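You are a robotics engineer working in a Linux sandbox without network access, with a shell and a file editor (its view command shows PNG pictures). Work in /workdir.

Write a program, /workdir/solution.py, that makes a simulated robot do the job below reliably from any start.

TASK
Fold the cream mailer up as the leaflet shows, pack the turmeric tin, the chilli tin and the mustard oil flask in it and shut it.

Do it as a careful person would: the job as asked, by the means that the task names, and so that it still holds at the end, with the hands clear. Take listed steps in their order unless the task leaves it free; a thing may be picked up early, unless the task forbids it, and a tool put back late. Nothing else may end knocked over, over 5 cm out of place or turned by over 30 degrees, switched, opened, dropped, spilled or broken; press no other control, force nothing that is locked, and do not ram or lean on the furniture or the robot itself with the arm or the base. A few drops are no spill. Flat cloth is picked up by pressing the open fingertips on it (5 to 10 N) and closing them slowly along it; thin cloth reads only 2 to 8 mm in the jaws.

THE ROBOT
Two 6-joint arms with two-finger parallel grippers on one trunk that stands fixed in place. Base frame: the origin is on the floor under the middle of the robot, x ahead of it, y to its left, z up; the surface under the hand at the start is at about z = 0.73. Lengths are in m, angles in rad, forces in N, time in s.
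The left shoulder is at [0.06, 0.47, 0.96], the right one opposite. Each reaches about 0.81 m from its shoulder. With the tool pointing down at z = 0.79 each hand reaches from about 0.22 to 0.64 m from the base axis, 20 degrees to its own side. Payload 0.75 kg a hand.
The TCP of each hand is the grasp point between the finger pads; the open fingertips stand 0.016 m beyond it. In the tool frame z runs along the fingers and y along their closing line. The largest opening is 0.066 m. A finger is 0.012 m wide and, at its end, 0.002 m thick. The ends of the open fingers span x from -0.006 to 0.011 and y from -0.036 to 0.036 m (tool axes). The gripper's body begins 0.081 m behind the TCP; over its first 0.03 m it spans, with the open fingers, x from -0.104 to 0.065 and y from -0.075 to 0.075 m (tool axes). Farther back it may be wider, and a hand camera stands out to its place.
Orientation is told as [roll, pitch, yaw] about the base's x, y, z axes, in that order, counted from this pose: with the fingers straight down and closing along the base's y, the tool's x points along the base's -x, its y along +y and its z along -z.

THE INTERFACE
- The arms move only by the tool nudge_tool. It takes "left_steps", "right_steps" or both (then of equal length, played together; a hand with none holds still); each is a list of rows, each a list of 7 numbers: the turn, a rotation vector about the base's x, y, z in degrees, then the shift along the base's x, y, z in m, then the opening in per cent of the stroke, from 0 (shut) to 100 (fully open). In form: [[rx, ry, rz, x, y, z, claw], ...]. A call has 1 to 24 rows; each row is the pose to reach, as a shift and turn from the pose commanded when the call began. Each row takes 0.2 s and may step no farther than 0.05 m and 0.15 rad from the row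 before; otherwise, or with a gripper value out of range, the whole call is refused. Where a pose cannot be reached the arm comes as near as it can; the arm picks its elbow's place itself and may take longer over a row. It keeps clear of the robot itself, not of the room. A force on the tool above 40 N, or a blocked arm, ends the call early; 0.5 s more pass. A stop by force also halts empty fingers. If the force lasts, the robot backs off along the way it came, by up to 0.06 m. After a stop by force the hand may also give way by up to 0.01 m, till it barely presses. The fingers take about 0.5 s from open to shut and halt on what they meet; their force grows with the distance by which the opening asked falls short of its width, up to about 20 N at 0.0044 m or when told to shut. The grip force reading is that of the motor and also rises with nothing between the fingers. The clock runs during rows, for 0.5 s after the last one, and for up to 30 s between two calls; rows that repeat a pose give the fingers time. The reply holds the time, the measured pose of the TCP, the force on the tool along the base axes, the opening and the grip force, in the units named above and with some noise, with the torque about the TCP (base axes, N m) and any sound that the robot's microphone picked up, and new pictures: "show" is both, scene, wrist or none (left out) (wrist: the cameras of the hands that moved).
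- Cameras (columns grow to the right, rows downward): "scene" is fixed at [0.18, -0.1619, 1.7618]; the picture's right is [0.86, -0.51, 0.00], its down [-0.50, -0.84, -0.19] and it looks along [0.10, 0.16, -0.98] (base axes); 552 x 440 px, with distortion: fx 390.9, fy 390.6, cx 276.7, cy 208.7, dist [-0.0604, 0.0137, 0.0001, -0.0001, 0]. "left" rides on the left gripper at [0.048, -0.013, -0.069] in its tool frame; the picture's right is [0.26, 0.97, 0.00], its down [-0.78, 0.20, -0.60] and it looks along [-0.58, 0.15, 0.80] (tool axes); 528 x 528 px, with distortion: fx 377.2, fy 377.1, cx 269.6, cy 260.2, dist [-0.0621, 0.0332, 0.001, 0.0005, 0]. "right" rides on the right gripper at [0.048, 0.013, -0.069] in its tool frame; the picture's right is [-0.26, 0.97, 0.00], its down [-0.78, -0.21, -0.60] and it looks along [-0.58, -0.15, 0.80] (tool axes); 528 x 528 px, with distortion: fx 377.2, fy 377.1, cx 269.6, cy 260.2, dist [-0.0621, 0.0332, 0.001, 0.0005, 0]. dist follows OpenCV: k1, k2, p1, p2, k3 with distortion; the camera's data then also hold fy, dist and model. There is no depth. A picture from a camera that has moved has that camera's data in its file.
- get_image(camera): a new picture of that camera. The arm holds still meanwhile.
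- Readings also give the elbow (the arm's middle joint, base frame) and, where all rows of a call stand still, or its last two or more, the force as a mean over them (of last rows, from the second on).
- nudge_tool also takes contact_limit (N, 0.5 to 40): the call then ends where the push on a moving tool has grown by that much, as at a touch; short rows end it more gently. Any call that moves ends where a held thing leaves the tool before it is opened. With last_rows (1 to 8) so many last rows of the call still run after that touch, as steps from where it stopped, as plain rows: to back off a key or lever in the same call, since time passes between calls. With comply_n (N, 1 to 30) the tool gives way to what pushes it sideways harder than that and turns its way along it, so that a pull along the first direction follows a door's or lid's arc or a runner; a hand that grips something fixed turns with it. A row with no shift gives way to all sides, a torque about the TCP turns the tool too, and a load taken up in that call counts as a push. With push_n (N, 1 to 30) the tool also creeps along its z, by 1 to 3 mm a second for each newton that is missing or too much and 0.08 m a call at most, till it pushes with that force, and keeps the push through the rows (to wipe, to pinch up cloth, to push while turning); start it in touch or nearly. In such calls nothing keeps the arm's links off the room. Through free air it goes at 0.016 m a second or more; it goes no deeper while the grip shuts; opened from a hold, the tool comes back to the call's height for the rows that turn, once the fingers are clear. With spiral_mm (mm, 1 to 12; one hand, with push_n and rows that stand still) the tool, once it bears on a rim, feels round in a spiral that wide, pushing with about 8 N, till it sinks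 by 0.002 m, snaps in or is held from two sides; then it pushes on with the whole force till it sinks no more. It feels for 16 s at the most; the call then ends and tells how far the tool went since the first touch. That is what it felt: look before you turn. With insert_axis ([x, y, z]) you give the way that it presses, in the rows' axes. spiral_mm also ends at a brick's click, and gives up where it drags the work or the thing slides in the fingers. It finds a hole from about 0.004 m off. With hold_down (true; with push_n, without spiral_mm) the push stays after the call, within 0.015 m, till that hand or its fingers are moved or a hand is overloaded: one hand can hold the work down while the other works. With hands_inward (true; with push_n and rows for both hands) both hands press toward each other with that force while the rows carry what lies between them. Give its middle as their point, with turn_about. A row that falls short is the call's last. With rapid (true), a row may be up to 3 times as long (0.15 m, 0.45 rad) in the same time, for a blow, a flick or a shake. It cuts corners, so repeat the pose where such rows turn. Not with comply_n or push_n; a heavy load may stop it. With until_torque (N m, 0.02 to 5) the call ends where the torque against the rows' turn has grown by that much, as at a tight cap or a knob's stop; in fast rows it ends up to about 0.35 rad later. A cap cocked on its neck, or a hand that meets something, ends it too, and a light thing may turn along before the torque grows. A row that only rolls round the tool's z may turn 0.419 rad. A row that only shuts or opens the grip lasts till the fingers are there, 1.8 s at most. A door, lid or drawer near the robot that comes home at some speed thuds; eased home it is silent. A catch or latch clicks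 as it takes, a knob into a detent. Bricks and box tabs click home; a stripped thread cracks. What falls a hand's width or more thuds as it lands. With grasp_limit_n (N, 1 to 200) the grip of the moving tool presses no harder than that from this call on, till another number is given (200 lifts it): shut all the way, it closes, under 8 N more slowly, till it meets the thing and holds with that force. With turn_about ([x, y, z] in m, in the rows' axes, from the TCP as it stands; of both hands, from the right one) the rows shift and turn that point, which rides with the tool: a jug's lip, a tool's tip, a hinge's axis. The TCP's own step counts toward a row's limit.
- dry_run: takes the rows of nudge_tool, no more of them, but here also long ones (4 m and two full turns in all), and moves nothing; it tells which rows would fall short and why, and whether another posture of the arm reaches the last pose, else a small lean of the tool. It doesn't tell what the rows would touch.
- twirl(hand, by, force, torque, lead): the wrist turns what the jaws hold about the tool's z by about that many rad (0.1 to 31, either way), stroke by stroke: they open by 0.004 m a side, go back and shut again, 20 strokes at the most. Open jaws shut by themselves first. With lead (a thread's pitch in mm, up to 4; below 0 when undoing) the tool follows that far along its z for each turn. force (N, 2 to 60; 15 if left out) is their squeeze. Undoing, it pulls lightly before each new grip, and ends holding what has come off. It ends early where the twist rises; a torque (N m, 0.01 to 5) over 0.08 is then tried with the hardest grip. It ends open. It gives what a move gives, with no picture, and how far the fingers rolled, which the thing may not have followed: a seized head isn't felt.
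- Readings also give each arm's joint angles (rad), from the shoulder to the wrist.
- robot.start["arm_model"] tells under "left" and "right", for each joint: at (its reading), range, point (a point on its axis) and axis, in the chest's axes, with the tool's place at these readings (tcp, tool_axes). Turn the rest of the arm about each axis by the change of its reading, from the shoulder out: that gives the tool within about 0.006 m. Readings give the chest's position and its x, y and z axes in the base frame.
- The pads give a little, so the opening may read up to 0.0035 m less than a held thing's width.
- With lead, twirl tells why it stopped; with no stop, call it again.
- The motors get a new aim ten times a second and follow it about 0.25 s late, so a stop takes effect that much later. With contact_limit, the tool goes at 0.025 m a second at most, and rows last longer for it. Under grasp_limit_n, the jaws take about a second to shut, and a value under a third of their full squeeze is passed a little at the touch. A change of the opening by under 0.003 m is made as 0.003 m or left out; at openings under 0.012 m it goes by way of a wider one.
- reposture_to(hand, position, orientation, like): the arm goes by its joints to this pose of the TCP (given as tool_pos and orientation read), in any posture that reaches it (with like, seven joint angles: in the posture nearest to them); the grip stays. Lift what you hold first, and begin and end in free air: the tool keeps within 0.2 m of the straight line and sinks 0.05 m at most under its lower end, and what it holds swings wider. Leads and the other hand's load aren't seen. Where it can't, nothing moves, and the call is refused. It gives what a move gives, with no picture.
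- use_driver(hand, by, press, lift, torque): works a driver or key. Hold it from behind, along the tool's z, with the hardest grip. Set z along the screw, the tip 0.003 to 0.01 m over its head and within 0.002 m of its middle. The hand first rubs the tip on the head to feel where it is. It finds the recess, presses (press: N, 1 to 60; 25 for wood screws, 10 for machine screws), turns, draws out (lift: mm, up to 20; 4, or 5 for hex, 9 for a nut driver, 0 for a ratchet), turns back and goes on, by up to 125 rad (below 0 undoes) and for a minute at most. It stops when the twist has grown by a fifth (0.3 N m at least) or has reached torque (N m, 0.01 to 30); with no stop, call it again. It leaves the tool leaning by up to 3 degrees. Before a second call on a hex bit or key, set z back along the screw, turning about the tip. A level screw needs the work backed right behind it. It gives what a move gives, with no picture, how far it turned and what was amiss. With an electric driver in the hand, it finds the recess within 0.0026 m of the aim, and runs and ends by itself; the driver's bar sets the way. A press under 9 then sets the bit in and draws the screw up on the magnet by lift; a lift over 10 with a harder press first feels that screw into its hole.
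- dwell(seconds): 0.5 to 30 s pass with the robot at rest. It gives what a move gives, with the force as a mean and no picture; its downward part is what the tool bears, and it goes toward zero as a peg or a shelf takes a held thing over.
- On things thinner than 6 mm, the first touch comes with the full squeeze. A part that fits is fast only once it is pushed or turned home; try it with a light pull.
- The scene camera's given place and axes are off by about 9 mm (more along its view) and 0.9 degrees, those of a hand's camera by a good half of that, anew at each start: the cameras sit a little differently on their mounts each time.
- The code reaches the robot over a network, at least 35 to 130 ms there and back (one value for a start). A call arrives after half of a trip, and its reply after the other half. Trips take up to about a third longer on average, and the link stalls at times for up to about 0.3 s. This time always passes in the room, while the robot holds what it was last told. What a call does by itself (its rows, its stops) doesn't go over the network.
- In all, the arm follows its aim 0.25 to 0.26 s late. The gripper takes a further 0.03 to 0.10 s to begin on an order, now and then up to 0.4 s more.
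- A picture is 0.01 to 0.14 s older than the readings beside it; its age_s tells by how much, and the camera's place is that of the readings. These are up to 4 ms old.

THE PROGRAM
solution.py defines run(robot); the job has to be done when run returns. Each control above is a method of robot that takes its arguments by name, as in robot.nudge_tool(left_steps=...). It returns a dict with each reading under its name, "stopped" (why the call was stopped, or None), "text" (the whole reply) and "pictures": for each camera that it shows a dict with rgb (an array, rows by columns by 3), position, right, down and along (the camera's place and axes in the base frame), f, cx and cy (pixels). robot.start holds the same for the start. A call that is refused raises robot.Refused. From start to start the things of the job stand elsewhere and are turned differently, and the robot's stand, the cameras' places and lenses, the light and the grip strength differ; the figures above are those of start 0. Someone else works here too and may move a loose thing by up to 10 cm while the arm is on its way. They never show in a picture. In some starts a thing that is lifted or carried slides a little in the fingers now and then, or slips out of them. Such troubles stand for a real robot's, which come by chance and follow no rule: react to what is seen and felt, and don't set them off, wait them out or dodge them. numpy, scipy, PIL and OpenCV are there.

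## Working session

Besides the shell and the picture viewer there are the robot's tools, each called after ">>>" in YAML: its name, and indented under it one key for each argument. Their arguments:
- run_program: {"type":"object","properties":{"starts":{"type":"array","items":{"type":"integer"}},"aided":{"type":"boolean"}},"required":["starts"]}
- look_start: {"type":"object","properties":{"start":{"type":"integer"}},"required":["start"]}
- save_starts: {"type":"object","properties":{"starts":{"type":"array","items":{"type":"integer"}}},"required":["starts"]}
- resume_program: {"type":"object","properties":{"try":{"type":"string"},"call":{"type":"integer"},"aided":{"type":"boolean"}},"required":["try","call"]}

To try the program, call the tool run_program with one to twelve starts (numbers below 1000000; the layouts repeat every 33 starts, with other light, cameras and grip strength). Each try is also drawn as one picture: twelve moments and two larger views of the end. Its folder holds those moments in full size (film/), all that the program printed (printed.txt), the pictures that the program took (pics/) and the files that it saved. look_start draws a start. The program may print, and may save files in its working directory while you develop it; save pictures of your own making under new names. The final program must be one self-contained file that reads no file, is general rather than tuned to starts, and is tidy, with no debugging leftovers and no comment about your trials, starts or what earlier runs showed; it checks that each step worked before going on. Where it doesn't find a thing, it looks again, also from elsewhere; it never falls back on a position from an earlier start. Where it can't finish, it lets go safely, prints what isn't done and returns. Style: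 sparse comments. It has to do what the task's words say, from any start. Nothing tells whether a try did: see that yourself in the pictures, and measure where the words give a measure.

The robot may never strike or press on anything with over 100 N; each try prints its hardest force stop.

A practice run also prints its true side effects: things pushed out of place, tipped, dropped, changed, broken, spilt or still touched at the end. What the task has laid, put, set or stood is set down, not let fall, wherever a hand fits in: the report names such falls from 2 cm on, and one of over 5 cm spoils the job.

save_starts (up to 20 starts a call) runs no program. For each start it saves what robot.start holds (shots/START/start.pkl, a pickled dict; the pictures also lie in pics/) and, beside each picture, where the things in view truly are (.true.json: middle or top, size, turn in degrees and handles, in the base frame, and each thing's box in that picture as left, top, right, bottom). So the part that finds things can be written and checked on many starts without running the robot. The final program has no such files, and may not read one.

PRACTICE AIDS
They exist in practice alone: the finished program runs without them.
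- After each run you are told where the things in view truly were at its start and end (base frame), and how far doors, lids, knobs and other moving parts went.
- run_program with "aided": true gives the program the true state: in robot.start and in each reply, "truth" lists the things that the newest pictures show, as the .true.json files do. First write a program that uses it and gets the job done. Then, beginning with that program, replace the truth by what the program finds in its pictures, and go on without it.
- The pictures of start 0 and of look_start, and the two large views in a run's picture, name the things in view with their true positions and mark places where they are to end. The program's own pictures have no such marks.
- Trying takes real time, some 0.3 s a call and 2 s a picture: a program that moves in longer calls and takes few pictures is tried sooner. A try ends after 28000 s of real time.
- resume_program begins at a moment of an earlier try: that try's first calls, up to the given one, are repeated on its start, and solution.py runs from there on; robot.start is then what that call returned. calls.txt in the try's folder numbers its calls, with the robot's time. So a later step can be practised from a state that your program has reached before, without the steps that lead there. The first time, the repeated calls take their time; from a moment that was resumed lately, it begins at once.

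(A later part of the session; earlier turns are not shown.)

View /tmp/a.png

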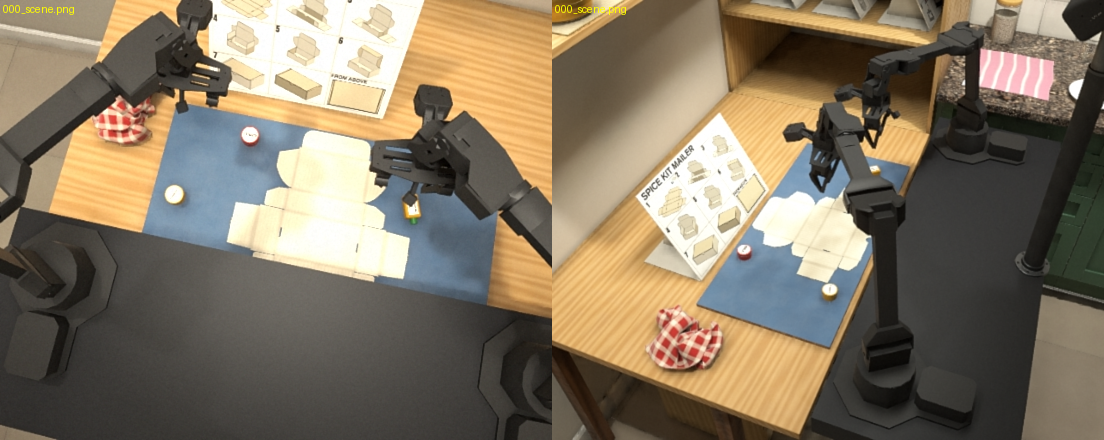

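```bash
cd /workdir && ls -la . dev && cat dev/a_core.py
```

```text
.:
total 60
drwxr-xr-x  8 agent agent  4096 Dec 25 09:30 .
drwxr-xr-x 22 root  root   4096 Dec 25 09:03 ..
drwxr-xr-x  2 agent agent  4096 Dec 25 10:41 __pycache__
drwxr-xr-x  2 agent agent  4096 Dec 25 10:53 dev
drwxr-xr-x  2 agent agent  4096 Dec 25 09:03 pics
drwxr-xr-x 27 agent agent  4096 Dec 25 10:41 runs
drwxr-xr-x 35 agent agent  4096 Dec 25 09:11 shots
-rw-r--r--  1 agent agent 24823 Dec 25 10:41 solution.py
drwxr-xr-x  3 agent agent  4096 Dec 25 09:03 start0

dev:
total 128
drwxr-xr-x 2 agent agent  4096 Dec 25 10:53 .
drwxr-xr-x 8 agent agent  4096 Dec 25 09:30 ..
-rw-r--r-- 1 agent agent 17345 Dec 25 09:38 a_core.py
-rw-r--r-- 1 agent agent  3169 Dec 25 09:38 b_cal.py
-rw-r--r-- 1 agent agent  4101 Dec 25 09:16 base0.py
-rw-r--r-- 1 agent agent  1515 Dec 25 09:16 e2.py
-rw-r--r-- 1 agent agent  1833 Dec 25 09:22 e3.py
-rw-r--r-- 1 agent agent   176 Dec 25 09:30 e4.py
-rw-r--r-- 1 agent agent  1389 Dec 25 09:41 e5.py
-rw-r--r-- 1 agent agent   727 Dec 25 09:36 e6.py
-rw-r--r-- 1 agent agent  1286 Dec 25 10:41 e7.py
-rw-r--r-- 1 agent agent   368 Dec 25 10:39 e8.py
-rw-r--r-- 1 agent agent  4486 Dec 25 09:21 fit1.py
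-rw-r--r-- 1 agent agent  1907 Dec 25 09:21 fit2.py
-rw-r--r-- 1 agent agent  1617 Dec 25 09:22 fit3.py
-rw-r--r-- 1 agent agent  2362 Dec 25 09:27 fit4.py
-rw-r--r-- 1 agent agent  6198 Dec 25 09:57 geo.py
-rw-r--r-- 1 agent agent  1201 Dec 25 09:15 kin0.py
-rw-r--r-- 1 agent agent  3457 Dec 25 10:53 layouts.pkl
-rw-r--r-- 1 agent agent   387 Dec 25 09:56 lib.py
-rw-r--r-- 1 agent agent   104 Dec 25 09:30 mk.sh
-rw-r--r-- 1 agent agent   661 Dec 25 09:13 mont.py
-rw-r--r-- 1 agent agent   834 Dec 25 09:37 stiff.py
-rw-r--r-- 1 agent agent  1297 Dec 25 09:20 vis0.py
-rw-r--r-- 1 agent agent  3023 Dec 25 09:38 z_dev.py
"""Fold a roll-end mailer, pack two tins and a flask in it and shut it.

Lengths are in mm and angles in degrees, except for joint angles and at the robot's interface.
"""
import re
from collections import namedtuple

import cv2
import numpy as np
from scipy.optimize import least_squares
from scipy.spatial.transform import Rotation

D = np.pi / 180
HANDS = ('left', 'right')
SIDE = {'left': 1, 'right': -1}
OTHER = {'left': 'right', 'right': 'left'}
DOWN = np.diag([-1., 1., -1.])
STROKE = 66.
BOARD_Z = 742.
CARD = 1.5


class Trouble(Exception):
    pass


# ---------------------------------------------------------------- geometry

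def vec(*v):
    return np.array(v, float)


def unit(v):
    return v / (np.linalg.norm(v, axis=-1, keepdims=True) + 1e-12)


def sin(a):
    return np.sin(a * D)


def cos(a):
    return np.cos(a * D)


def rx(a):
    c, s = cos(a), sin(a)
    return np.array([[1, 0, 0], [0, c, -s], [0, s, c]])


def ry(a):
    c, s = cos(a), sin(a)
    return np.array([[c, 0, s], [0, 1, 0], [-s, 0, c]])


def rz(a):
    c, s = cos(a), sin(a)
    return np.array([[c, -s, 0], [s, c, 0], [0, 0, 1]])


def turn(v):
    return cv2.Rodrigues(np.asarray(v, float) * D)[0]


def turn_of(R):
    return Rotation.from_matrix(R).as_rotvec() / D


def shifted(pose, x):
    return pose[0] + x[:3], turn(x[3:6]) @ pose[1]


def lean(azimuth, tilt, spin=0):
    """Fingers down, spun about the vertical, then leaning so that they point toward the azimuth."""
    return rz(azimuth) @ ry(-tilt) @ rz(spin - azimuth) @ DOWN


# ---------------------------------------------------------------- arms

UPPER, FORE, WRIST = vec(59.5, 0, 300), 300., 199.8
Q_LOW = vec(-3.05, -1.81, 0.04, -3.05, -1.83, -3.05)
Q_HIGH = vec(3.05, 1.22, 3.10, 3.05, 2.19, 3.05)
STIFFNESS = vec(150, 250, 230, 40, 130, 10)
ARM_SPREAD = np.r_[[1.5] * 6, [6.] * 3, [.5] * 3, 4, 4, 1.5, .4, .4]


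def shoulder(hand):
    return vec(60, 470 * SIDE[hand], 960)


def forward(hand, q):
    s, a = -SIDE[hand], q / D
    A = rz(s * a[0]) @ ry(a[1])
    B = A @ ry(a[2])
    R = B @ rz(s * a[3]) @ ry(a[4]) @ rz(s * a[5])
    return shoulder(hand) + A @ UPPER + B[:, 2] * FORE + R[:, 2] * WRIST, R


def inverse(hand, p, R):
    s = -SIDE[hand]
    w = p - R[:, 2] * WRIST - shoulder(hand)
    upper, crank = np.linalg.norm(UPPER), np.arctan2(UPPER[0], UPPER[2])
    c = (w @ w - upper ** 2 - FORE ** 2) / (2 * upper * FORE)
    if abs(c) > 1:
        return None
    bend, waist = np.arccos(c), np.arctan2(w[1], w[0])
    lift = np.arctan2(np.hypot(w[0], w[1]), w[2]) - np.arctan2(FORE * np.sin(bend), upper + FORE * c) - crank
    M = (rz(waist / D) @ ry((lift + bend + crank) / D)).T @ R
    return vec(s * waist, lift, bend + crank, s * np.arctan2(M[1, 2], M[0, 2]),
               np.arccos(np.clip(M[2, 2], -1, 1)), s * np.arctan2(M[2, 1], -M[2, 0]))


def sag_and_play(q):
    """How far each joint rests off its command under gravity, and the half width of its friction band."""
    lift, fore = q[1], q[1] + q[2]
    hand = np.sin(fore) * np.cos(q[4]) + np.cos(fore) * np.sin(q[4]) * np.cos(q[3])
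    elbow = 3.43 * np.sin(fore) + .79 * hand
    torque = elbow + 5.97 * np.sin(lift) + .99 * np.cos(lift)
    sag = vec(0, .21 * torque - .05, .25 + .025 * elbow, 0, .12 * hand, 0)
    return sag * D, vec(.17, .41 + .1 * torque, .4, .18, .27, .19) * D


class Arm:
    """One arm with its calibration: joint offsets, camera mount and foot."""

    def __init__(self, hand, start):
        self.hand = hand
        p, R = self.read_pose(start)
        c, Rc = given_pose(start['pictures'][hand])
        self.mount = R.T @ (c - p), R.T @ Rc
        self.cal = np.zeros(17)
        self.command = None
        self.heading = np.zeros(6)
        self.update(start)
        self.aim = self.goal = self.q
        self.claw, self.push, self.finger = self.gap, np.zeros(3), 0

    def read_pose(self, reply):
        R = Rotation.from_euler('xyz', reply[self.hand + '_orientation']).as_matrix() @ DOWN
        return 1000 * vec(*reply[self.hand + '_tool_pos']), R

    def update(self, reply):
        q = vec(*reply[self.hand + '_joint angles'])[[0, 1, 3, 4, 5, 6]]
        fine = inverse(self.hand, *self.read_pose(reply))
        self.q = (q + fine) / 2 if fine is not None and np.abs(fine - q).max() < .006 else q
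        self.gap = 1000 * reply[self.hand + '_finger_gap']
        self.force = vec(*reply[self.hand + '_force'])

    def pose(self, q=None, cal=None):
        cal = self.cal if cal is None else cal
        p, R = forward(self.hand, (self.q if q is None else q) + cal[:6] * D)
        foot, o = turn([cal[15], cal[16], 0]), shoulder(self.hand)
        return o + foot @ (p - o) + cal[12:15], foot @ R

    def camera(self, q=None, cal=None):
        p, R = self.pose(q, cal)
        c, Rc = shifted(self.mount, (self.cal if cal is None else cal)[6:12])
        return p + R @ c, R @ Rc

    def solve(self, p, R):
        foot, o = turn([self.cal[15], self.cal[16], 0]), shoulder(self.hand)
        q = inverse(self.hand, o + foot.T @ (p - self.cal[12:15] - o), foot.T @ R)
        if q is None:
            return None
        q = q - self.cal[:6] * D
        return q if (q > Q_LOW + .03).all() and (q < Q_HIGH - .03).all() and q[2] > .36 else None

    def give(self, q, point, force):
        """The joints' deflection under a force that the hand exerts at a point."""
        p, R = self.pose(q)
        local = R.T @ (point - p)
        moved = [self.pose(q + dq) for dq in np.eye(6) * 1e-4]
        return np.array([(m[0] + m[1] @ local - point) @ force for m in moved]) * 10 / STIFFNESS

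    def drive(self, q):
        """The joint command that brings the soft joints to q, given the way they move."""
        sag, play = sag_and_play(q)
        self.heading = np.clip(self.heading + (q - self.aim) / (.12 * D), -1, 1)
        self.aim = q
        return q - sag + .9 * play * self.heading


# ---------------------------------------------------------------- cameras

def given_pose(pic):
    u, _, vt = np.linalg.svd(np.array([pic['right'], pic['down'], pic['along']], float).T)
    return 1000 * vec(*pic['position']), u @ vt


class View:
    def __init__(self, pic, pose, q=None):
        self.rgb = np.ascontiguousarray(pic['rgb'])
        self.soft = cv2.GaussianBlur(self.rgb.astype(np.float32), (0, 0), .7)
        self.K = np.array([[pic['f'], 0, pic['cx']], [0, pic.get('fy', pic['f']), pic['cy']], [0, 0, 1.]])
        self.dist = vec(*pic.get('dist', [0] * 5))
        self.size = vec(*self.rgb.shape[1::-1])
        self.pose, self.q = pose, q

    def project(self, P, pose=None):
        c, R = self.pose if pose is None else pose
        X = (P - c) @ R
        z = np.maximum(X[..., 2], .1)
        x, y = X[..., 0] / z, X[..., 1] / z
        k1, k2, p1, p2, k3 = self.dist
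        r2 = np.minimum(x * x + y * y, 2.)
        g = 1 + r2 * (k1 + r2 * (k2 + r2 * k3))
        u = x * g + 2 * p1 * np.clip(x * y, -2, 2) + p2 * (r2 + 2 * np.minimum(x * x, 2))
        v = y * g + 2 * p2 * np.clip(x * y, -2, 2) + p1 * (r2 + 2 * np.minimum(y * y, 2))
        return np.stack([u, v], -1) * self.K[[0, 1], [0, 1]] + self.K[:2, 2]

    def on_plane(self, uv, z):
        n = cv2.undistortPoints(np.array(uv, float).reshape(-1, 1, 2), self.K, self.dist).reshape(-1, 2)
        rays = np.c_[n, np.ones(len(n))] @ self.pose[1].T
        return self.pose[0] + rays * ((z - self.pose[0][2]) / rays[:, 2])[:, None]

    def sample(self, uv, image=None):
        uv = np.clip(uv, -1e4, 1e4).astype(np.float32)
        return cv2.remap(self.soft if image is None else image, uv[..., 0], uv[..., 1], cv2.INTER_LINEAR)

    def inside(self, uv, margin=6):
        return ((uv > margin) & (uv < self.size - 1 - margin)).all(-1)

    def from_above(self, xs, ys, z):
        X, Y = np.meshgrid(xs, ys, indexing='ij')
        return self.sample(self.project(np.stack([X, Y, np.full(X.shape, z)], -1)))


def is_blue(c):
    return (c[..., 2] > 1.15 * c[..., 0]) & (c[..., 2] > 32)


def is_cream(c):
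    return (c[..., 0] > .97 * c[..., 2]) & (c[..., 0] > 90) & (c[..., 2] > .6 * c[..., 0])


# ---------------------------------------------------------------- the flat blank

HALF_BLANK = np.array([
    (-103.1, 10.5), (-103.1, 89), (-101.6, 89.2), (-100.2, 110.4), (-85.7, 135.5), (-57.1, 135.5), (-53.6, 132),
    (-53.1, 91), (-52, 91), (-52, 145), (-49, 145.2), (-46, 198.4), (46, 198.4), (49, 145.2), (52, 145), (52, 91),
    (53.1, 91), (53.6, 132), (57.1, 135.5), (85.7, 135.5), (100.2, 110.4), (101.6, 89.2), (103, 89), (105.2, 82.1),
    (107.6, 93.9), (116.3, 105.2), (129, 115.9), (147.4, 126.8), (183.3, 126.8), (198.5, 83.8), (202.9, 84),
    (202.9, 78.7), (231.9, 78.8), (239.5, 75.6), (246.5, 69.8), (249.4, 60.3), (249.4, 0)])
BLANK = np.r_[HALF_BLANK, HALF_BLANK[::-1] * [1, -1]]


def blank_edges():
    points, normals = [], []
    for i in (0, 2, 3, 4, 9, 10, 11, 12, 13, 18, 19, 20, 24, 25, 26, 27, 28, 31, 32, 33, 34, 35):
        if i in (9, 13):
            continue
        a, b = HALF_BLANK[i], HALF_BLANK[i + 1]
        length, t = np.linalg.norm(b - a), unit(b - a)
        for d in np.arange(3, length - 2, 4.):
            for s in (1, -1):
                points.append([*((a + t * d) * [1, s]), 0])
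                normals.append([-t[1], t[0] * s, 0])
    return np.array(points), np.array(normals)


def match_blank(view, centre, reach, yaws):
    """Coarse place (x, y, yaw) of the flat blank in the view, with the share of it that was seen."""
    step = 3.
    xs = centre[0] + np.arange(-140 - reach, 290 + reach, step)
    ys = centre[1] + np.arange(-240 - reach, 240 + reach, step)
    top = view.from_above(xs, ys, BOARD_Z + CARD)
    seen = is_cream(top).astype(np.float32) - is_blue(top)
    best = (-1, None)
    for yaw in yaws:
        shape = np.zeros((int(430 / step), int(480 / step)), np.uint8)
        corners = (BLANK @ rz(yaw)[:2, :2].T + [140, 240]) / step
        cv2.fillPoly(shape, [np.round(corners[:, ::-1] * 16).astype(np.int32)], 1, shift=4)
        ring = cv2.dilate(shape, np.ones((9, 9), np.uint8)) - shape
        rim = shape - cv2.erode(shape, np.ones((9, 9), np.uint8))
        pattern = rim.astype(np.float32) - ring
        _, score, _, (j, i) = cv2.minMaxLoc(cv2.matchTemplate(seen, pattern, cv2.TM_CCORR) / np.abs(pattern).sum())
        if score > best[0]:
            best = score, vec(xs[i] + 140, ys[j] + 240, yaw)
    return best


def edge_profiles(view, pose, P, along, out, reach):
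    uv = view.project(P, pose)
    t = unit(view.project(P + along, pose) - uv)
    n = np.c_[t[:, 1], -t[:, 0]]
    n *= np.where(((view.project(P + out, pose) - uv) * n).sum(1) < 0, -1, 1)[:, None]
    d = np.arange(-reach - 5, reach + 5.01, .5)
    return uv, n, d, view.sample(uv[:, None] + n[:, None] * d[None, :, None])


def peak(d, slope, score):
    i, k = np.arange(len(score)), np.clip(score.argmax(1), 1, len(d) - 2)
    a, b, c = slope[i, k - 1], slope[i, k], slope[i, k + 1]
    return d[k] + .5 * np.clip((a - c) / (2 * (a - 2 * b + c) - 1e-9), -1, 1), score[i, k]


def fit_camera(view, place):
    """The camera's pose from the outline of the blank that lies at place, and the pose's information matrix."""
    P, N = blank_edges()
    P, N = P @ rz(place[2]).T + [place[0], place[1], BOARD_Z + CARD], N @ rz(place[2]).T
    pose = view.pose
    for reach in (20, 14, 8, 4, 3, 2):
        uv, n, d, colour = edge_profiles(view, pose, P, np.cross([0, 0, 1], N), N, reach)
        slope = -np.gradient(colour[..., 0], axis=1) * 2
        wanted = np.zeros(slope.shape, bool)
        wanted[:, 10:-10] = is_blue(colour)[:, 20:] & is_cream(colour)[:, 4:-16]
        offset, strength = peak(d, slope, slope * wanted)
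        ok = (strength > 8) & view.inside(uv)
        if ok.sum() < 40:
            return None
        found = (uv + n * offset[:, None])[ok]
        for _ in range(3):
            e, *others = [((view.project(P[ok], shifted(pose, x)) - found) * n[ok]).sum(1)
                          for x in np.r_[np.zeros((1, 6)), np.eye(6) * .01]]
            J = (np.array(others) - e).T / .01
            w = 1 / (1 + (e / max(.4, reach / 5)) ** 2)
            H = J.T @ (J * w[:, None]) + np.diag([.1] * 3 + [.3] * 3) * (reach ** 2 / 4 if reach > 4 else .01)
            pose = shifted(pose, -np.linalg.solve(H, J.T @ (w * e)))
    return (pose, H / .4 ** 2) if np.median(np.abs(e)) < .5 else None


def locate_camera(view, place, reach):
    score, seen = match_blank(view, place, reach, place[2] + np.arange(-8, 9, 2))
    if score < .08:
        return None
    R = rz(place[2] - seen[2])
    view.pose = R @ (view.pose[0] - [*seen[:2], 0]) + [*place[:2], 0], R @ view.pose[1]
    return fit_camera(view, place)


# ---------------------------------------------------------------- motion

def tip_point(gap, finger):
    """Middle of a fingertip's inner edge in the tool frame; finger is +1 or -1, or 0 for between the two."""
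    return vec(3.5, finger * gap / 2, 15.5)


Pose = namedtuple('Pose', 'p R gap push finger', defaults=(STROKE, np.zeros(3), 0))


def at(tip, R, gap=0., finger=0, push=(0, 0, 0)):
    return Pose(tip - R @ tip_point(gap, finger), R, gap, vec(*push), finger)


def between(a, b, u):
    p, gap, push, finger = (a[i] + (b[i] - a[i]) * u for i in (0, 2, 3, 4))
    return Pose(p, turn(turn_of(b.R @ a.R.T) * u) @ a.R, gap, push, finger)


class Robot:
    def __init__(self, robot):
        self.robot = robot
        self.arms = {h: Arm(h, robot.start) for h in HANDS}
        self.scene_pose = given_pose(robot.start['pictures']['scene'])
        self.reply = robot.start
        self.heard = ''

    def take(self, reply):
        self.reply = reply
        for arm in self.arms.values():
            arm.update(reply)
        self.heard += ' '.join(line for line in reply['text'].split('\n') if re.search('sound|click', line))

    def aimed(self, hand):
        arm = self.arms[hand]
        return Pose(*arm.pose(arm.goal), arm.claw, arm.push, arm.finger)

    def anchor(self, hand, pose):
        """Move by the joints to an absolute pose, which makes the commanded pose known."""
        arm = self.arms[hand]
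        q = arm.solve(*pose[:2])
        if q is None:
            raise Trouble(f'the {hand} hand cannot reach its place')
        arm.aim, arm.goal, arm.push = arm.q, q, np.zeros(3)
        drive = arm.drive(q)
        p, R = forward(hand, drive)
        self.take(self.robot.reposture_to(
            hand=hand, position=(p / 1000).tolist(), orientation=Rotation.from_matrix(R @ DOWN).as_euler('xyz').tolist(),
            like=np.insert(drive, 2, 0).tolist()))
        arm.command = p, R

    def move(self, speed=100., settle=0, **paths):
        """Take the hands through their lists of (position, axes, gap), which are played together."""
        paths = {h: [self.aimed(h)] + (p if isinstance(p, list) else [p]) for h, p in paths.items()}
        count = max(len(p) for p in paths.values())
        rows = {h: [] for h in paths}
        for i in range(1, count):
            legs = {h: (p[min(i - 1, len(p) - 1)], p[min(i, len(p) - 1)]) for h, p in paths.items()}
            size = max(max(np.linalg.norm(b[0] - a[0]), 4 * np.linalg.norm(turn_of(b[1] @ a[1].T)), abs(b[2] - a[2]) / 2)
                       for a, b in legs.values())
            n = max(1, int(np.ceil(size / (.2 * speed) - .05)))
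            for h, (a, b) in legs.items():
                rows[h] += [between(a, b, (k + 1) / n) for k in range(n)]
        joints = {h: [self.arms[h].solve(*r[:2]) for r in rows[h]] for h in rows}
        for h in rows:
            if any(q is None for q in joints[h]):
                raise Trouble(f'the {h} hand cannot reach its place')
        todo = {h: list(zip(joints[h], rows[h])) for h in rows}
        todo = {h: t + t[-1:] * settle for h, t in todo.items()}
        for i in range(0, len(next(iter(todo.values()))), 24):
            self.play({h: t[i:i + 24] for h, t in todo.items()})

    def play(self, todo):
        steps = {}
        for h, items in todo.items():
            arm = self.arms[h]
            p0, R0 = arm.command
            steps[h + '_steps'] = []
            for q, row in items:
                give = arm.give(q, row.p + row.R @ tip_point(row.gap, row.finger), row.push) if row.push.any() else 0
                p, R = forward(h, arm.drive(q + give))
                claw = float(np.clip(100 * row.gap / STROKE, 0, 100))
                steps[h + '_steps'].append([*turn_of(R @ R0.T).tolist(), *((p - p0) / 1000).tolist(), claw])
                arm.command, arm.goal, arm.claw, arm.push, arm.finger = (p, R), q, row.gap, row.push, row.finger
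        self.take(self.robot.nudge_tool(**steps))
        short = [line for line in self.reply['text'].split('\n') if re.search(r'\brow \d', line)]
        if self.reply['stopped'] or short:
            raise Trouble(f"a move ended early: {self.reply['stopped'] or short[0]}")

    def look(self, camera):
        pic = self.robot.get_image(camera=camera)['pictures'][camera]
        if camera == 'scene':
            return View(pic, self.scene_pose)
        arm = self.arms[camera]
        c, Rc = given_pose(pic)
        R = Rc @ arm.mount[1].T
        q = inverse(camera, c - R @ arm.mount[0], R)
        q = q if q is not None and np.abs(q - arm.q).max() < .03 else arm.q
        return View(pic, arm.camera(q), q)
```

```bash
cd /workdir && cat dev/b_cal.py dev/z_dev.py dev/mk.sh dev/lib.py dev/geo.py dev/e7.py
```

```text
# ---------------------------------------------------------------- calibration

def parked(hand):
    return Pose(vec(300, 360 * SIDE[hand], 970), DOWN)


def looking_at(arm, target, R, distance):
    c, Rc = arm.mount
    return Pose(target - R @ (c + unit(Rc[:, 2] + [.08, -.06 * SIDE[arm.hand], .06]) * distance), R)


def fit_arms(bot, shots, place):
    """Fit both arms' calibrations, and the frame that they share, to camera poses seen from the blank."""
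    floor = np.diag([.2 ** 2] * 3 + [.04 ** 2] * 3)
    weights = [np.linalg.cholesky(np.linalg.inv(np.linalg.inv(H) + floor)).T for _, _, _, H in shots]
    origin = vec(place[0], place[1], 0)

    def moved(pose, x):
        return rz(x[2]) @ (pose[0] - origin) + origin + [x[0], x[1], 0], rz(x[2]) @ pose[1]

    def errors(x):
        cal = {'left': x[:17], 'right': x[17:34]}
        e = [x / np.r_[ARM_SPREAD, ARM_SPREAD, 20, 20, 1.5]]
        for (hand, q, pose, _), w in zip(shots, weights):
            (c, R), (c0, R0) = bot.arms[hand].camera(q, cal[hand]), moved(pose, x[34:])
            e.append(w @ np.r_[c - c0, cv2.Rodrigues(R @ R0.T)[0][:, 0] / D])
        return np.concatenate(e)

    fit = least_squares(errors, np.r_[bot.arms['left'].cal, bot.arms['right'].cal, 0, 0, 0], method='lm',
                        diff_step=None, x_scale=1., max_nfev=400)
    x = fit.x
    bot.arms['left'].cal, bot.arms['right'].cal = x[:17], x[17:34]
    shots[:] = [(hand, q, moved(pose, x[34:]), H) for hand, q, pose, H in shots]
    bot.scene_pose = moved(bot.scene_pose, x[34:])
    return place + x[34:], np.linalg.norm(fit.fun[37:].reshape(-1, 6), axis=1)


def calibrate(bot):
    for h in HANDS:
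        bot.anchor(h, parked(h))
    view = bot.look('scene')
    score, place = match_blank(view, vec(350, -50), 210, np.arange(-30, 31, 2))
    seen = fit_camera(view, place) if score > .3 else None
    if seen is None:
        raise Trouble('the flat mailer was not found')
    bot.scene_pose = seen[0]
    shots = []
    for h in HANDS:
        arm, s = bot.arms[h], SIDE[h]
        for x, y, azimuth, tilt, spin, distance in (
                (20, 90, -90, 30, 0, 260), (20, 70, -90, 5, -90, 250), (20, 110, -50, 5, -45, 210),
                (10, 110, 0, -20, 0, 240), (90, 100, 0, 5, 0, 220), (30, 70, -50, 25, 85, 270), (0, 100, -60, 15, 45, 210)):
            target = vec(place[0] + x, place[1] + y * s, BOARD_Z)
            options = [looking_at(arm, target + [-.5 * k, s * k, 0], lean(azimuth * s, tilt + k / 5, spin * s), distance)
                       for k in (0, 15, 30, 45, 60, 75)]
            options = [o for o in options if arm.solve(o[0] + [8, -8 * s, 0], o[1]) is not None]
            if not options:
                continue
            bot.move(speed=140, settle=2, **{h: options[0]})
            view = bot.look(h)
            seen = locate_camera(view, place, 45)
            if seen is not None:
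                shots.append((h, view.q, *seen))
        bot.move(speed=140, **{h: parked(h)})
    place, misfit = fit_arms(bot, shots, place)
    print('calibration', place, misfit.round(1), bot.arms['left'].cal.round(1), bot.arms['right'].cal.round(1))
    return place


# ================================================================ development only
import pickle, os, sys, time, traceback
np.set_printoptions(precision=2, suppress=True, linewidth=170)
class Proxy:
    def __init__(s, robot): s._r = robot; s.start = robot.start; s.Refused = robot.Refused; s.n = 0; s.truth = {}; s.log = []
    def __getattr__(s, name):
        f = getattr(s._r, name)
        def call(**kw):
            r = f(**kw); s.n += 1
            for t in r.get('truth') or []: s.truth[t['name'].replace('cream mailer ', '')] = dict(t, n=s.n)
            odd = [l for l in r['text'].split('\n') if not re.match(r'(left_|right_|chest|t:|left joints|right joints|taken)', l)]
            if odd: print('  NOTE', s.n, name, odd)
            return r
        return call
def angles(bot, cams=('scene',), tag=''):
    p = bot.robot; n0 = p.n
    for c in cams: snap(bot, c)
    T = {k: v for k, v in p.truth.items() if v['n'] > n0}
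    short = lambda k: ''.join(w[0] for w in k.split()).upper()
    print(tag, f'[{p.n}]', 'box', *([T['cream mailer'][k] for k in ('centre', 'yaw', 'tilt')] if 'cream mailer' in T else []), {short(k): v['now'] for k, v in sorted(T.items()) if 'now' in v and abs(v['now']) > .5})
def snap(bot, cam):
    return bot.look(cam)
_look = Robot.look
def _logged_look(self, camera):
    v = _look(self, camera)
    if isinstance(self.robot, Proxy):
        os.makedirs('views', exist_ok=True)
        pickle.dump(dict(cam=camera, rgb=v.rgb, K=v.K, dist=v.dist, pose=v.pose, hands={h: (*a.pose(), a.gap) for h, a in self.arms.items()}, q={h: a.q for h, a in self.arms.items()},
                         truth={k: t for k, t in self.robot.truth.items() if t['n'] == self.robot.n}), open(f'views/{self.robot.n:03d}_{camera}.pkl', 'wb'))
    return v
Robot.look = _logged_look
def checkpoint(bot, name, **extra):
    r = bot.robot; bot.robot = None; rep = bot.reply; bot.reply = None
    state = {k: v for k, v in bot.__dict__.items() if k != 'arms'}; state['arms'] = {h: dict(a.__dict__) for h, a in bot.arms.items()}
    pickle.dump((state, extra, r.n), open(f'ck_{name}.pkl', 'wb')); bot.robot = r; bot.reply = rep
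    print('checkpoint', name, 'at call', r.n)
def restore(robot, path):
    state, extra, n = pickle.load(open(path, 'rb'))
    bot = Robot.__new__(Robot); bot.__dict__.update(state); bot.robot = Proxy(robot); bot.robot.n = n; bot.reply = robot.start
    for h, d in list(bot.arms.items()):
        a = Arm.__new__(Arm); a.__dict__.update(dict(goal=d['aim'], push=np.zeros(3), finger=0)); a.__dict__.update(d); bot.arms[h] = a
    return bot, extra
def tip(bot, h, f=0):
    a = bot.arms[h]; p, R = a.pose(); return p + R @ tip_point(a.gap, f)
_take = Robot.take
def _logged_take(self, reply):
    _take(self, reply)
    with open('joints.pkl', 'ab') as f:
        pickle.dump({h: (a.q, None if a.command is None else inverse(h, *a.command), a.aim, a.force, reply[h + '_ft_torque'], a.gap, reply[h + '_grip_force']) for h, a in self.arms.items()}, f)
Robot.take = _logged_take
cd /workdir; cat dev/[a-h]_*.py dev/z_dev.py dev/$1.py > solution.py; python3 -m py_compile solution.py
import sys, glob, pickle
src = ''.join(open(f).read() for f in sorted(glob.glob('/workdir/dev/[a-h]_*.py')))
exec(src)
np.set_printoptions(precision=2, suppress=True, linewidth=170)
def load_view(f):
    d = pickle.load(open(f, 'rb'))
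    v = View(dict(rgb=d['rgb'], f=d['K'][0, 0], fy=d['K'][1, 1], cx=d['K'][0, 2], cy=d['K'][1, 2], dist=d['dist']), d['pose'])
    v.d = d
    return v
# offline clearance model (exec after lib.py)
from scipy.spatial import ConvexHull
import itertools
def boxpts(x, y, z): return np.array(list(itertools.product(x, y, z)), float)
def cyl(r, z0, z1, c=(0, 0)): return np.array([(c[0] + r * cos(a), c[1] + r * sin(a), z) for a in range(0, 360, 45) for z in (z0, z1)])
class Piece:
    def __init__(s, name, V, step=4.):
        s.name = name; h = ConvexHull(V); s.V = V[h.vertices]; s.eq = np.unique(h.equations.round(4), axis=0); s.tri = V[h.simplices]
        P = []
        for t in s.tri:
            for a, b in ((0, 1), (1, 2), (2, 0)):
                n = max(2, int(np.linalg.norm(t[a] - t[b]) / step)); P.append(np.linspace(t[a], t[b], n))
        s.P = np.unique(np.concatenate(P).round(2), axis=0)
    def at(s, p, R):
        o = Piece.__new__(Piece); o.name = s.name; o.V = s.V @ R.T + p; o.P = s.P @ R.T + p; o.tri = s.tri @ R.T + p
        n = s.eq[:, :3] @ R.T; o.eq = np.c_[n, s.eq[:, 3] - n @ p]; o.c = o.V.mean(0); o.r = np.linalg.norm(o.V - o.c, axis=1).max(); return o
def finger_pts(f):
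    return np.r_[boxpts((-1.5, 8.5), (0, 1.8), (15.5,)), boxpts((-24, 30), (2, 23), (-42,)), boxpts((-20, 20), (4, 24), (-68,))] * [1, f, 1]
FING = {f: Piece('f%+d' % f, finger_pts(f), 2.5) for f in (1, -1)}
RAIL = Piece('rail', np.r_[boxpts((-20, 20), (-72, 72), (-68,)), boxpts((-30, 30), (-72, 72), (-97,))])
CAM = {h: Piece('cam', boxpts((20, 66), (-SIDE[h] * 13 - 12, -SIDE[h] * 13 + 12), (-90, -66))) for h in HANDS}
D405 = Piece('d405', np.r_[boxpts((-110,), (-22, 22), (-115,)), boxpts((-102,), (-22, 22), (-92,)), boxpts((-70,), (-22, 22), (-137,)), boxpts((-30,), (-18, 18), (-130, -110))])
WR = Piece('wrist', cyl(38, -225, -95))
FORE_P = Piece('fore', cyl(30, 0, 300), 10)
def hand_pieces(h, pose, fore=True):
    p, R, gap = pose[:3]
    out = [FING[f].at(p + R[:, 1] * f * gap / 2, R) for f in (1, -1)] + [x.at(p, R) for x in (RAIL, CAM[h], D405, WR)]
    q = inverse(h, p, R)
    if fore and q is not None:
        Bm = rz(-SIDE[h] * q[0] / D) @ ry((q[1] + q[2]) / D); out.append(FORE_P.at(p - R[:, 2] * WRIST - Bm[:, 2] * 300, Bm))
    return out
def pdist(a, b):
    d = np.linalg.norm(a.c - b.c) - a.r - b.r
    if d > 40: return d
    return min((a.P @ b.eq[:, :3].T + b.eq[:, 3]).max(1).min(), (b.P @ a.eq[:, :3].T + a.eq[:, 3]).max(1).min())
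def clear(A, B, limit=None):
    r = sorted((round(float(pdist(a, b)), 1), a.name, b.name) for a in A for b in B)
    return r[0] if limit is None else [x for x in r if x[0] < limit]
# mailer: name -> (parent, hinge point, hinge axis, polygon), all in the flat box frame; z=0.75+0.25 is the mid-plane
def _parts():
    P = {'base': (None, None, None, [(-50.75, -90.75), (50.75, -90.75), (50.75, 90.75), (-50.75, 90.75)]),
         'FW': ('base', (-51, 0), (0, 1, 0), [(-51.3, -88), (-103, -88), (-103, 88), (-51.3, 88)]),
         'BW': ('base', (51, 0), (0, -1, 0), [(51.3, -88), (103, -88), (103, 88), (51.3, 88)]),
         'L': ('BW', (103, 0), (0, -1, 0), [(103.3, -82.5), (203, -82.5), (203, 82.5), (103.3, 82.5)]),
         'TF': ('L', (203, 0), (0, -1, 0), [(203.3, -78.7), (232, -78.7), (246.5, -70), (249.4, -60), (249.4, 60), (246.5, 70), (232, 78.7), (203.3, 78.7)])}
    for n, s in (('L', 1), ('R', -1)):
        m = lambda pts: [(x, y * s) for x, y in pts]
        ear = [(101.6, 88.3), (100.2, 110.4), (85.7, 135.5), (57.1, 135.5), (53.6, 132), (53.1, 88.3)]
        P[n + 'FE'] = ('FW', (0, 88 * s), (s, 0, 0), m([(-x, y) for x, y in ear]))
        P[n + 'BE'] = ('BW', (0, 88 * s), (s, 0, 0), m(ear))
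        P[n + 'OW'] = ('base', (0, 91 * s), (s, 0, 0), m([(-52, 91.3), (52, 91.3), (52, 143), (-52, 143)]))
        P[n + 'WT'] = (n + 'OW', (0, 143 * s), (s, 0, 0), m([(-50, 143.3), (50, 143.3), (50, 148), (-50, 148)]))
        P[n + 'IW'] = (n + 'WT', (0, 148 * s), (s, 0, 0), m([(-49, 148.3), (49, 148.3), (46, 198.4), (-46, 198.4)]))
        P[n + 'LW'] = ('L', (0, 82.5 * s), (s, 0, 0), m([(105.2, 82.8), (107.6, 93.9), (116.3, 105.2), (129, 115.9), (147.4, 126.8), (183.3, 126.8), (198.5, 82.8)]))
    return P
PARTS = _parts()
PANELS = {k: Piece(k, np.array([(x, y, z) for x, y in v[3] for z in (.25, 1.75)]), 3) for k, v in PARTS.items()}
def part_pose(k, ang):
    parent, o, ax, _ = PARTS[k]
    if parent is None: return np.zeros(3), np.eye(3)
    p, R = part_pose(parent, ang); o = vec(*o, 1); T = turn(vec(*ax) * ang.get(k, 0))
    return p + R @ (o - T @ o), R @ T
def box_pieces(place, ang):
    out = []; Rb = rz(place[2]); pb = vec(place[0], place[1], BOARD_Z)
    for k in PARTS:
        p, R = part_pose(k, ang); out.append(PANELS[k].at(pb + Rb @ p, Rb @ R))
    return out
BOARD = Piece('board', boxpts((0, 900), (-600, 600), (700, BOARD_Z)), 300).at(np.zeros(3), np.eye(3))
PLATE = Piece('plate', boxpts((-100, 180), (-560, 560), (810, 830)), 8).at(np.zeros(3), np.eye(3))
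def draw(pieces, centre, az=-150, el=30, size=420, scale=1.1):
    Rv = (rz(az) @ ry(-el)); fwd = -Rv[:, 0]; right = Rv[:, 1]; up = Rv[:, 2]
    zb = np.full((size, size), 1e9); im = np.full((size, size, 3), 235, np.uint8)
    for pc in pieces:
        col = vec(235, 215, 160) if pc.name in PARTS else vec(110, 110, 130) if pc.name != 'item' else vec(220, 80, 60)
        for t in pc.tri:
            X = t - centre; uv = np.c_[size / 2 + X @ right * scale, size / 2 - X @ up * scale]; d = X @ fwd
            n = unit(np.cross(t[1] - t[0], t[2] - t[0])); A = np.c_[uv, np.ones(3)]
            if abs(np.linalg.det(A)) < 1e-3: continue
            m = np.zeros((size, size), np.uint8); cv2.fillConvexPoly(m, np.round(uv * 16).astype(np.int32), 1, shift=4)
            i, j = np.nonzero(m); k = np.linalg.solve(A, d); z = np.clip(k[0] * j + k[1] * i + k[2], d.min(), d.max()); ok = z < zb[i, j]
            zb[i[ok], j[ok]] = z[ok]; im[i[ok], j[ok]] = col * (.45 + .55 * abs(n @ unit(vec(.3, .5, .8))))
    return im
def show(ims, cols=3):
    while len(ims) % cols: ims.append(np.zeros_like(ims[0]))
    cv2.imwrite('/tmp/a.png', np.vstack([np.hstack(ims[i:i + cols]) for i in range(0, len(ims), cols)])[..., ::-1])
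def reach(h, pose):
    q = inverse(h, *pose[:2]); return q is not None and bool((q > Q_LOW + .03).all() and (q < Q_HIGH - .03).all() and q[2] > .36)
def run(robot):
    bot, ex = restore(robot, '/workdir/runs/023_start0/ck_c.pkl'); place = ex['place']
    B = lambda x, y, z: rz(place[2]) @ vec(x, y, z) + [place[0], place[1], BOARD_Z]
    iB = lambda p: rz(place[2]).T @ (p - [place[0], place[1], BOARD_Z])
    def st(tag): print(tag, 'R', iB(tip(bot, 'right', -1)).round(1), bot.arms['right'].force, end=' ')
    RL = lean(-90, 38, 0); RR = lean(0, 2, -90); Y = -40
    T = lambda x, z: at(B(x, Y, z), RR, 66, -1)
    edge = lambda a: T(-51 - 51 * cos(a), max(2, 52 * sin(a) - 10))
    face = lambda a: T(-51 - 42 * cos(a) - sin(a), 1 + 42 * sin(a) - cos(a))
    bot.move(right=[T(-112, 40), T(-108, 2)], left=at(B(25, 15, 2), RL, push=(0, 0, -12)), speed=60)
    bot.move(right=[edge(a) for a in range(12, 91, 13)], speed=60, settle=2); st('90'); angles(bot, ['right'])
    for wait in (0, 0, 5, 15, 30, 60):
        bot.move(right=[face(a) for a in (90, 105, 120)], speed=60, settle=1); st(f'wait {wait}'); angles(bot, ['right'])
        while wait > 0:
            bot.robot.dwell(seconds=min(wait, 30)); wait -= 30
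        bot.move(right=[face(105), face(90), T(-70, 41), T(-92, 30)], speed=60, settle=1); angles(bot, ['right'], '   released')
        bot.move(right=[T(-70, 41)], speed=60)
    checkpoint(bot, 'c', place=place)
```

View /workdir/start0/pics/000_scene.png

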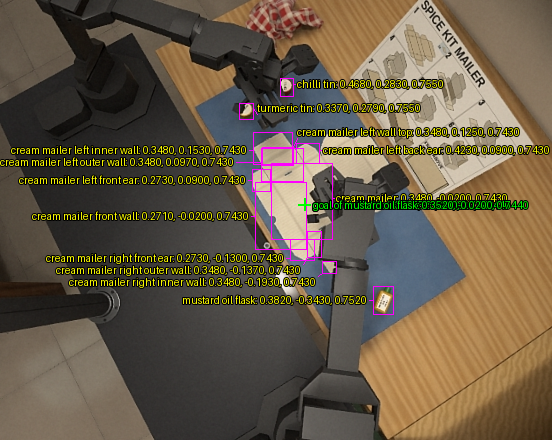

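```bash
cd /workdir && ls runs runs/025_start0 runs/025_start0/* | head -80; cat shots/0/pics/000_scene.true.json 2>/dev/null | head -80 || ls shots/0 shots/0/*
```

```text
runs/025_start0/calls.txt
runs/025_start0/ck_c.pkl
runs/025_start0/film.png
runs/025_start0/joints.pkl
runs/025_start0/printed.txt
runs/025_start0/solution.py

runs:
003_start0
004_start0
004_start16
004_start8
005_start0
006_start0
007_start0
008_start0
009_start0
010_start0
011_start0
012_start0
013_start0
014_start0
015_start0
016_start0
017_start0
018_start0
019_start0
020_start0
021_start0
022_start0
023_start0
024_start0
025_start0

runs/025_start0:
calls.txt
ck_c.pkl
film
film.png
joints.pkl
pics
printed.txt
solution.py
views

runs/025_start0/film:
00_45s.png
01_53s.png
02_58s.png
03_64s.png
04_69s.png
05_75s.png
06_88s.png
07_108s.png
08_143s.png
09_178s.png
10_209s.png
11_212s.png

runs/025_start0/pics:
071_right.json
071_right.png
075_right.json
075_right.png
077_right.json
077_right.png
080_right.json
080_right.png
083_right.json
083_right.png
085_right.json
085_right.png
089_right.json
089_right.png
093_right.json
093_right.png
096_right.json
096_right.png
100_right.json
100_right.png
{"time_s": 0.0, "things": [{"name": "cream mailer", "centre": [0.348, -0.02, 0.743], "size": [0.181, 0.102, 0.002], "yaw": -90.0, "tilt": 0, "foot_top_z": [0.742, 0.744], "box": [271, 163, 332, 239]}, {"name": "turmeric tin", "centre": [0.337, 0.279, 0.755], "size": [0.041, 0.041, 0.026], "yaw": 24.0, "tilt": 0, "foot_top_z": [0.742, 0.768], "box": [239, 103, 253, 119]}, {"name": "cream mailer inside", "top": [0.352, -0.02, 0.744], "size": [0.142, 0.076], "yaw": -90.0}, {"name": "chilli tin", "centre": [0.468, 0.283, 0.755], "size": [0.041, 0.041, 0.026], "yaw": 62.0, "tilt": 0, "foot_top_z": [0.742, 0.768],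 "box": [280, 78, 293, 96]}, {"name": "mustard oil flask", "centre": [0.382, -0.343, 0.752], "size": [0.066, 0.034, 0.021], "yaw": 34.0, "tilt": 0, "foot_top_z": [0.742, 0.763], "box": [373, 286, 393, 314]}, {"name": "cream mailer left inner wall", "centre": [0.348, 0.153, 0.743], "handles": [[0.348, 0.171, 0.743]], "moves": "turns", "axis": [1.0, 0.0, 0.0], "pivot": [0.348, 0.128, 0.743], "now": -0.0, "shut_open": [90.0, 0.0], "box": [253, 132, 292, 164]}, {"name": "cream mailer left wall top", "centre": [0.348, 0.125, 0.743], "moves": "turns", "axis": [1.0, 0.0, 0.0], "pivot": [0.348, 0.123, 0.743], "now": -0.0, "shut_open": [90.0, 0.0], "box": [262, 147, 293, 165]}, {"name": "cream mailer left outer wall", "centre": [0.348, 0.097, 0.743], "moves": "turns", "axis": [1.0, 0.0, 0.0], "pivot": [0.348, 0.071, 0.743], "now": 0.0, "shut_open": [90.0, 0.0], "box": [261, 148, 303, 181]}, {"name": "cream mailer right outer wall", "centre": [0.348, -0.137, 0.743], "moves": "turns", "axis": [-1.0, 0.0, 0.0], "pivot": [0.348, -0.111, 0.743], "now": 0.0, "shut_open": [90.0, 0.0], "box": [307, 231, 321, 257]}, {"name": "cream mailer left front ear", "centre": [0.273, 0.09, 0.743], "handles": [[0.277, 0.107, 0.743]], "moves": "turns", "axis": [1.0, 0.0, 0.0], "pivot": [0.271, 0.068, 0.743], "now": -0.0, "shut_open": [90.0, 0.0], "box": [252, 169, 270, 191]}, {"name": "cream mailer right wall top", "centre": [0.348, -0.165, 0.743], "moves": "turns", "axis": [-1.0, 0.0, 0.0], "pivot": [0.348, -0.163, 0.743], "now": -0.0, "shut_open": [90.0, 0.0]}, {"name": "cream mailer right front ear", "centre": [0.273, -0.13, 0.743], "handles": [[0.276, -0.147, 0.743]], "moves": "turns", "axis": [-1.0, 0.0, 0.0], "pivot": [0.27, -0.108, 0.743], "now": -0.0, "shut_open": [90.0, 0.0], "box": [290, 239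, 314, 260]}, {"name": "cream mailer right inner wall", "centre": [0.348, -0.193, 0.743], "handles": [[0.348, -0.211, 0.743]], "moves": "turns", "axis": [-1.0, 0.0, 0.0], "pivot": [0.348, -0.168, 0.743], "now": -0.0, "shut_open": [90.0, 0.0], "box": [322, 261, 336, 273]}, {"name": "cream mailer right back ear", "centre": [0.423, -0.13, 0.743], "handles": [[0.419, -0.147, 0.743]], "moves": "turns", "axis": [-1.0, 0.0, 0.0], "pivot": [0.425, -0.108, 0.743], "now": 0.0, "shut_open": [90.0, 0.0]}, {"name": "cream mailer left back ear", "centre": [0.423, 0.09, 0.743], "handles": [[0.42, 0.107, 0.743]], "moves": "turns", "axis": [1.0, 0.0, 0.0], "pivot": [0.426, 0.068, 0.743], "now": 0.0, "shut_open": [90.0, 0.0], "box": [296, 143, 319, 163]}, {"name": "cream mailer front wall", "centre": [0.271, -0.02, 0.743], "moves": "turns", "axis": [0.0, 1.0, 0.0], "pivot": [0.297, -0.02, 0.743], "now": 0.0, "shut_open": [90.0, 0.0], "box": [255, 182, 306, 249]}]}
```

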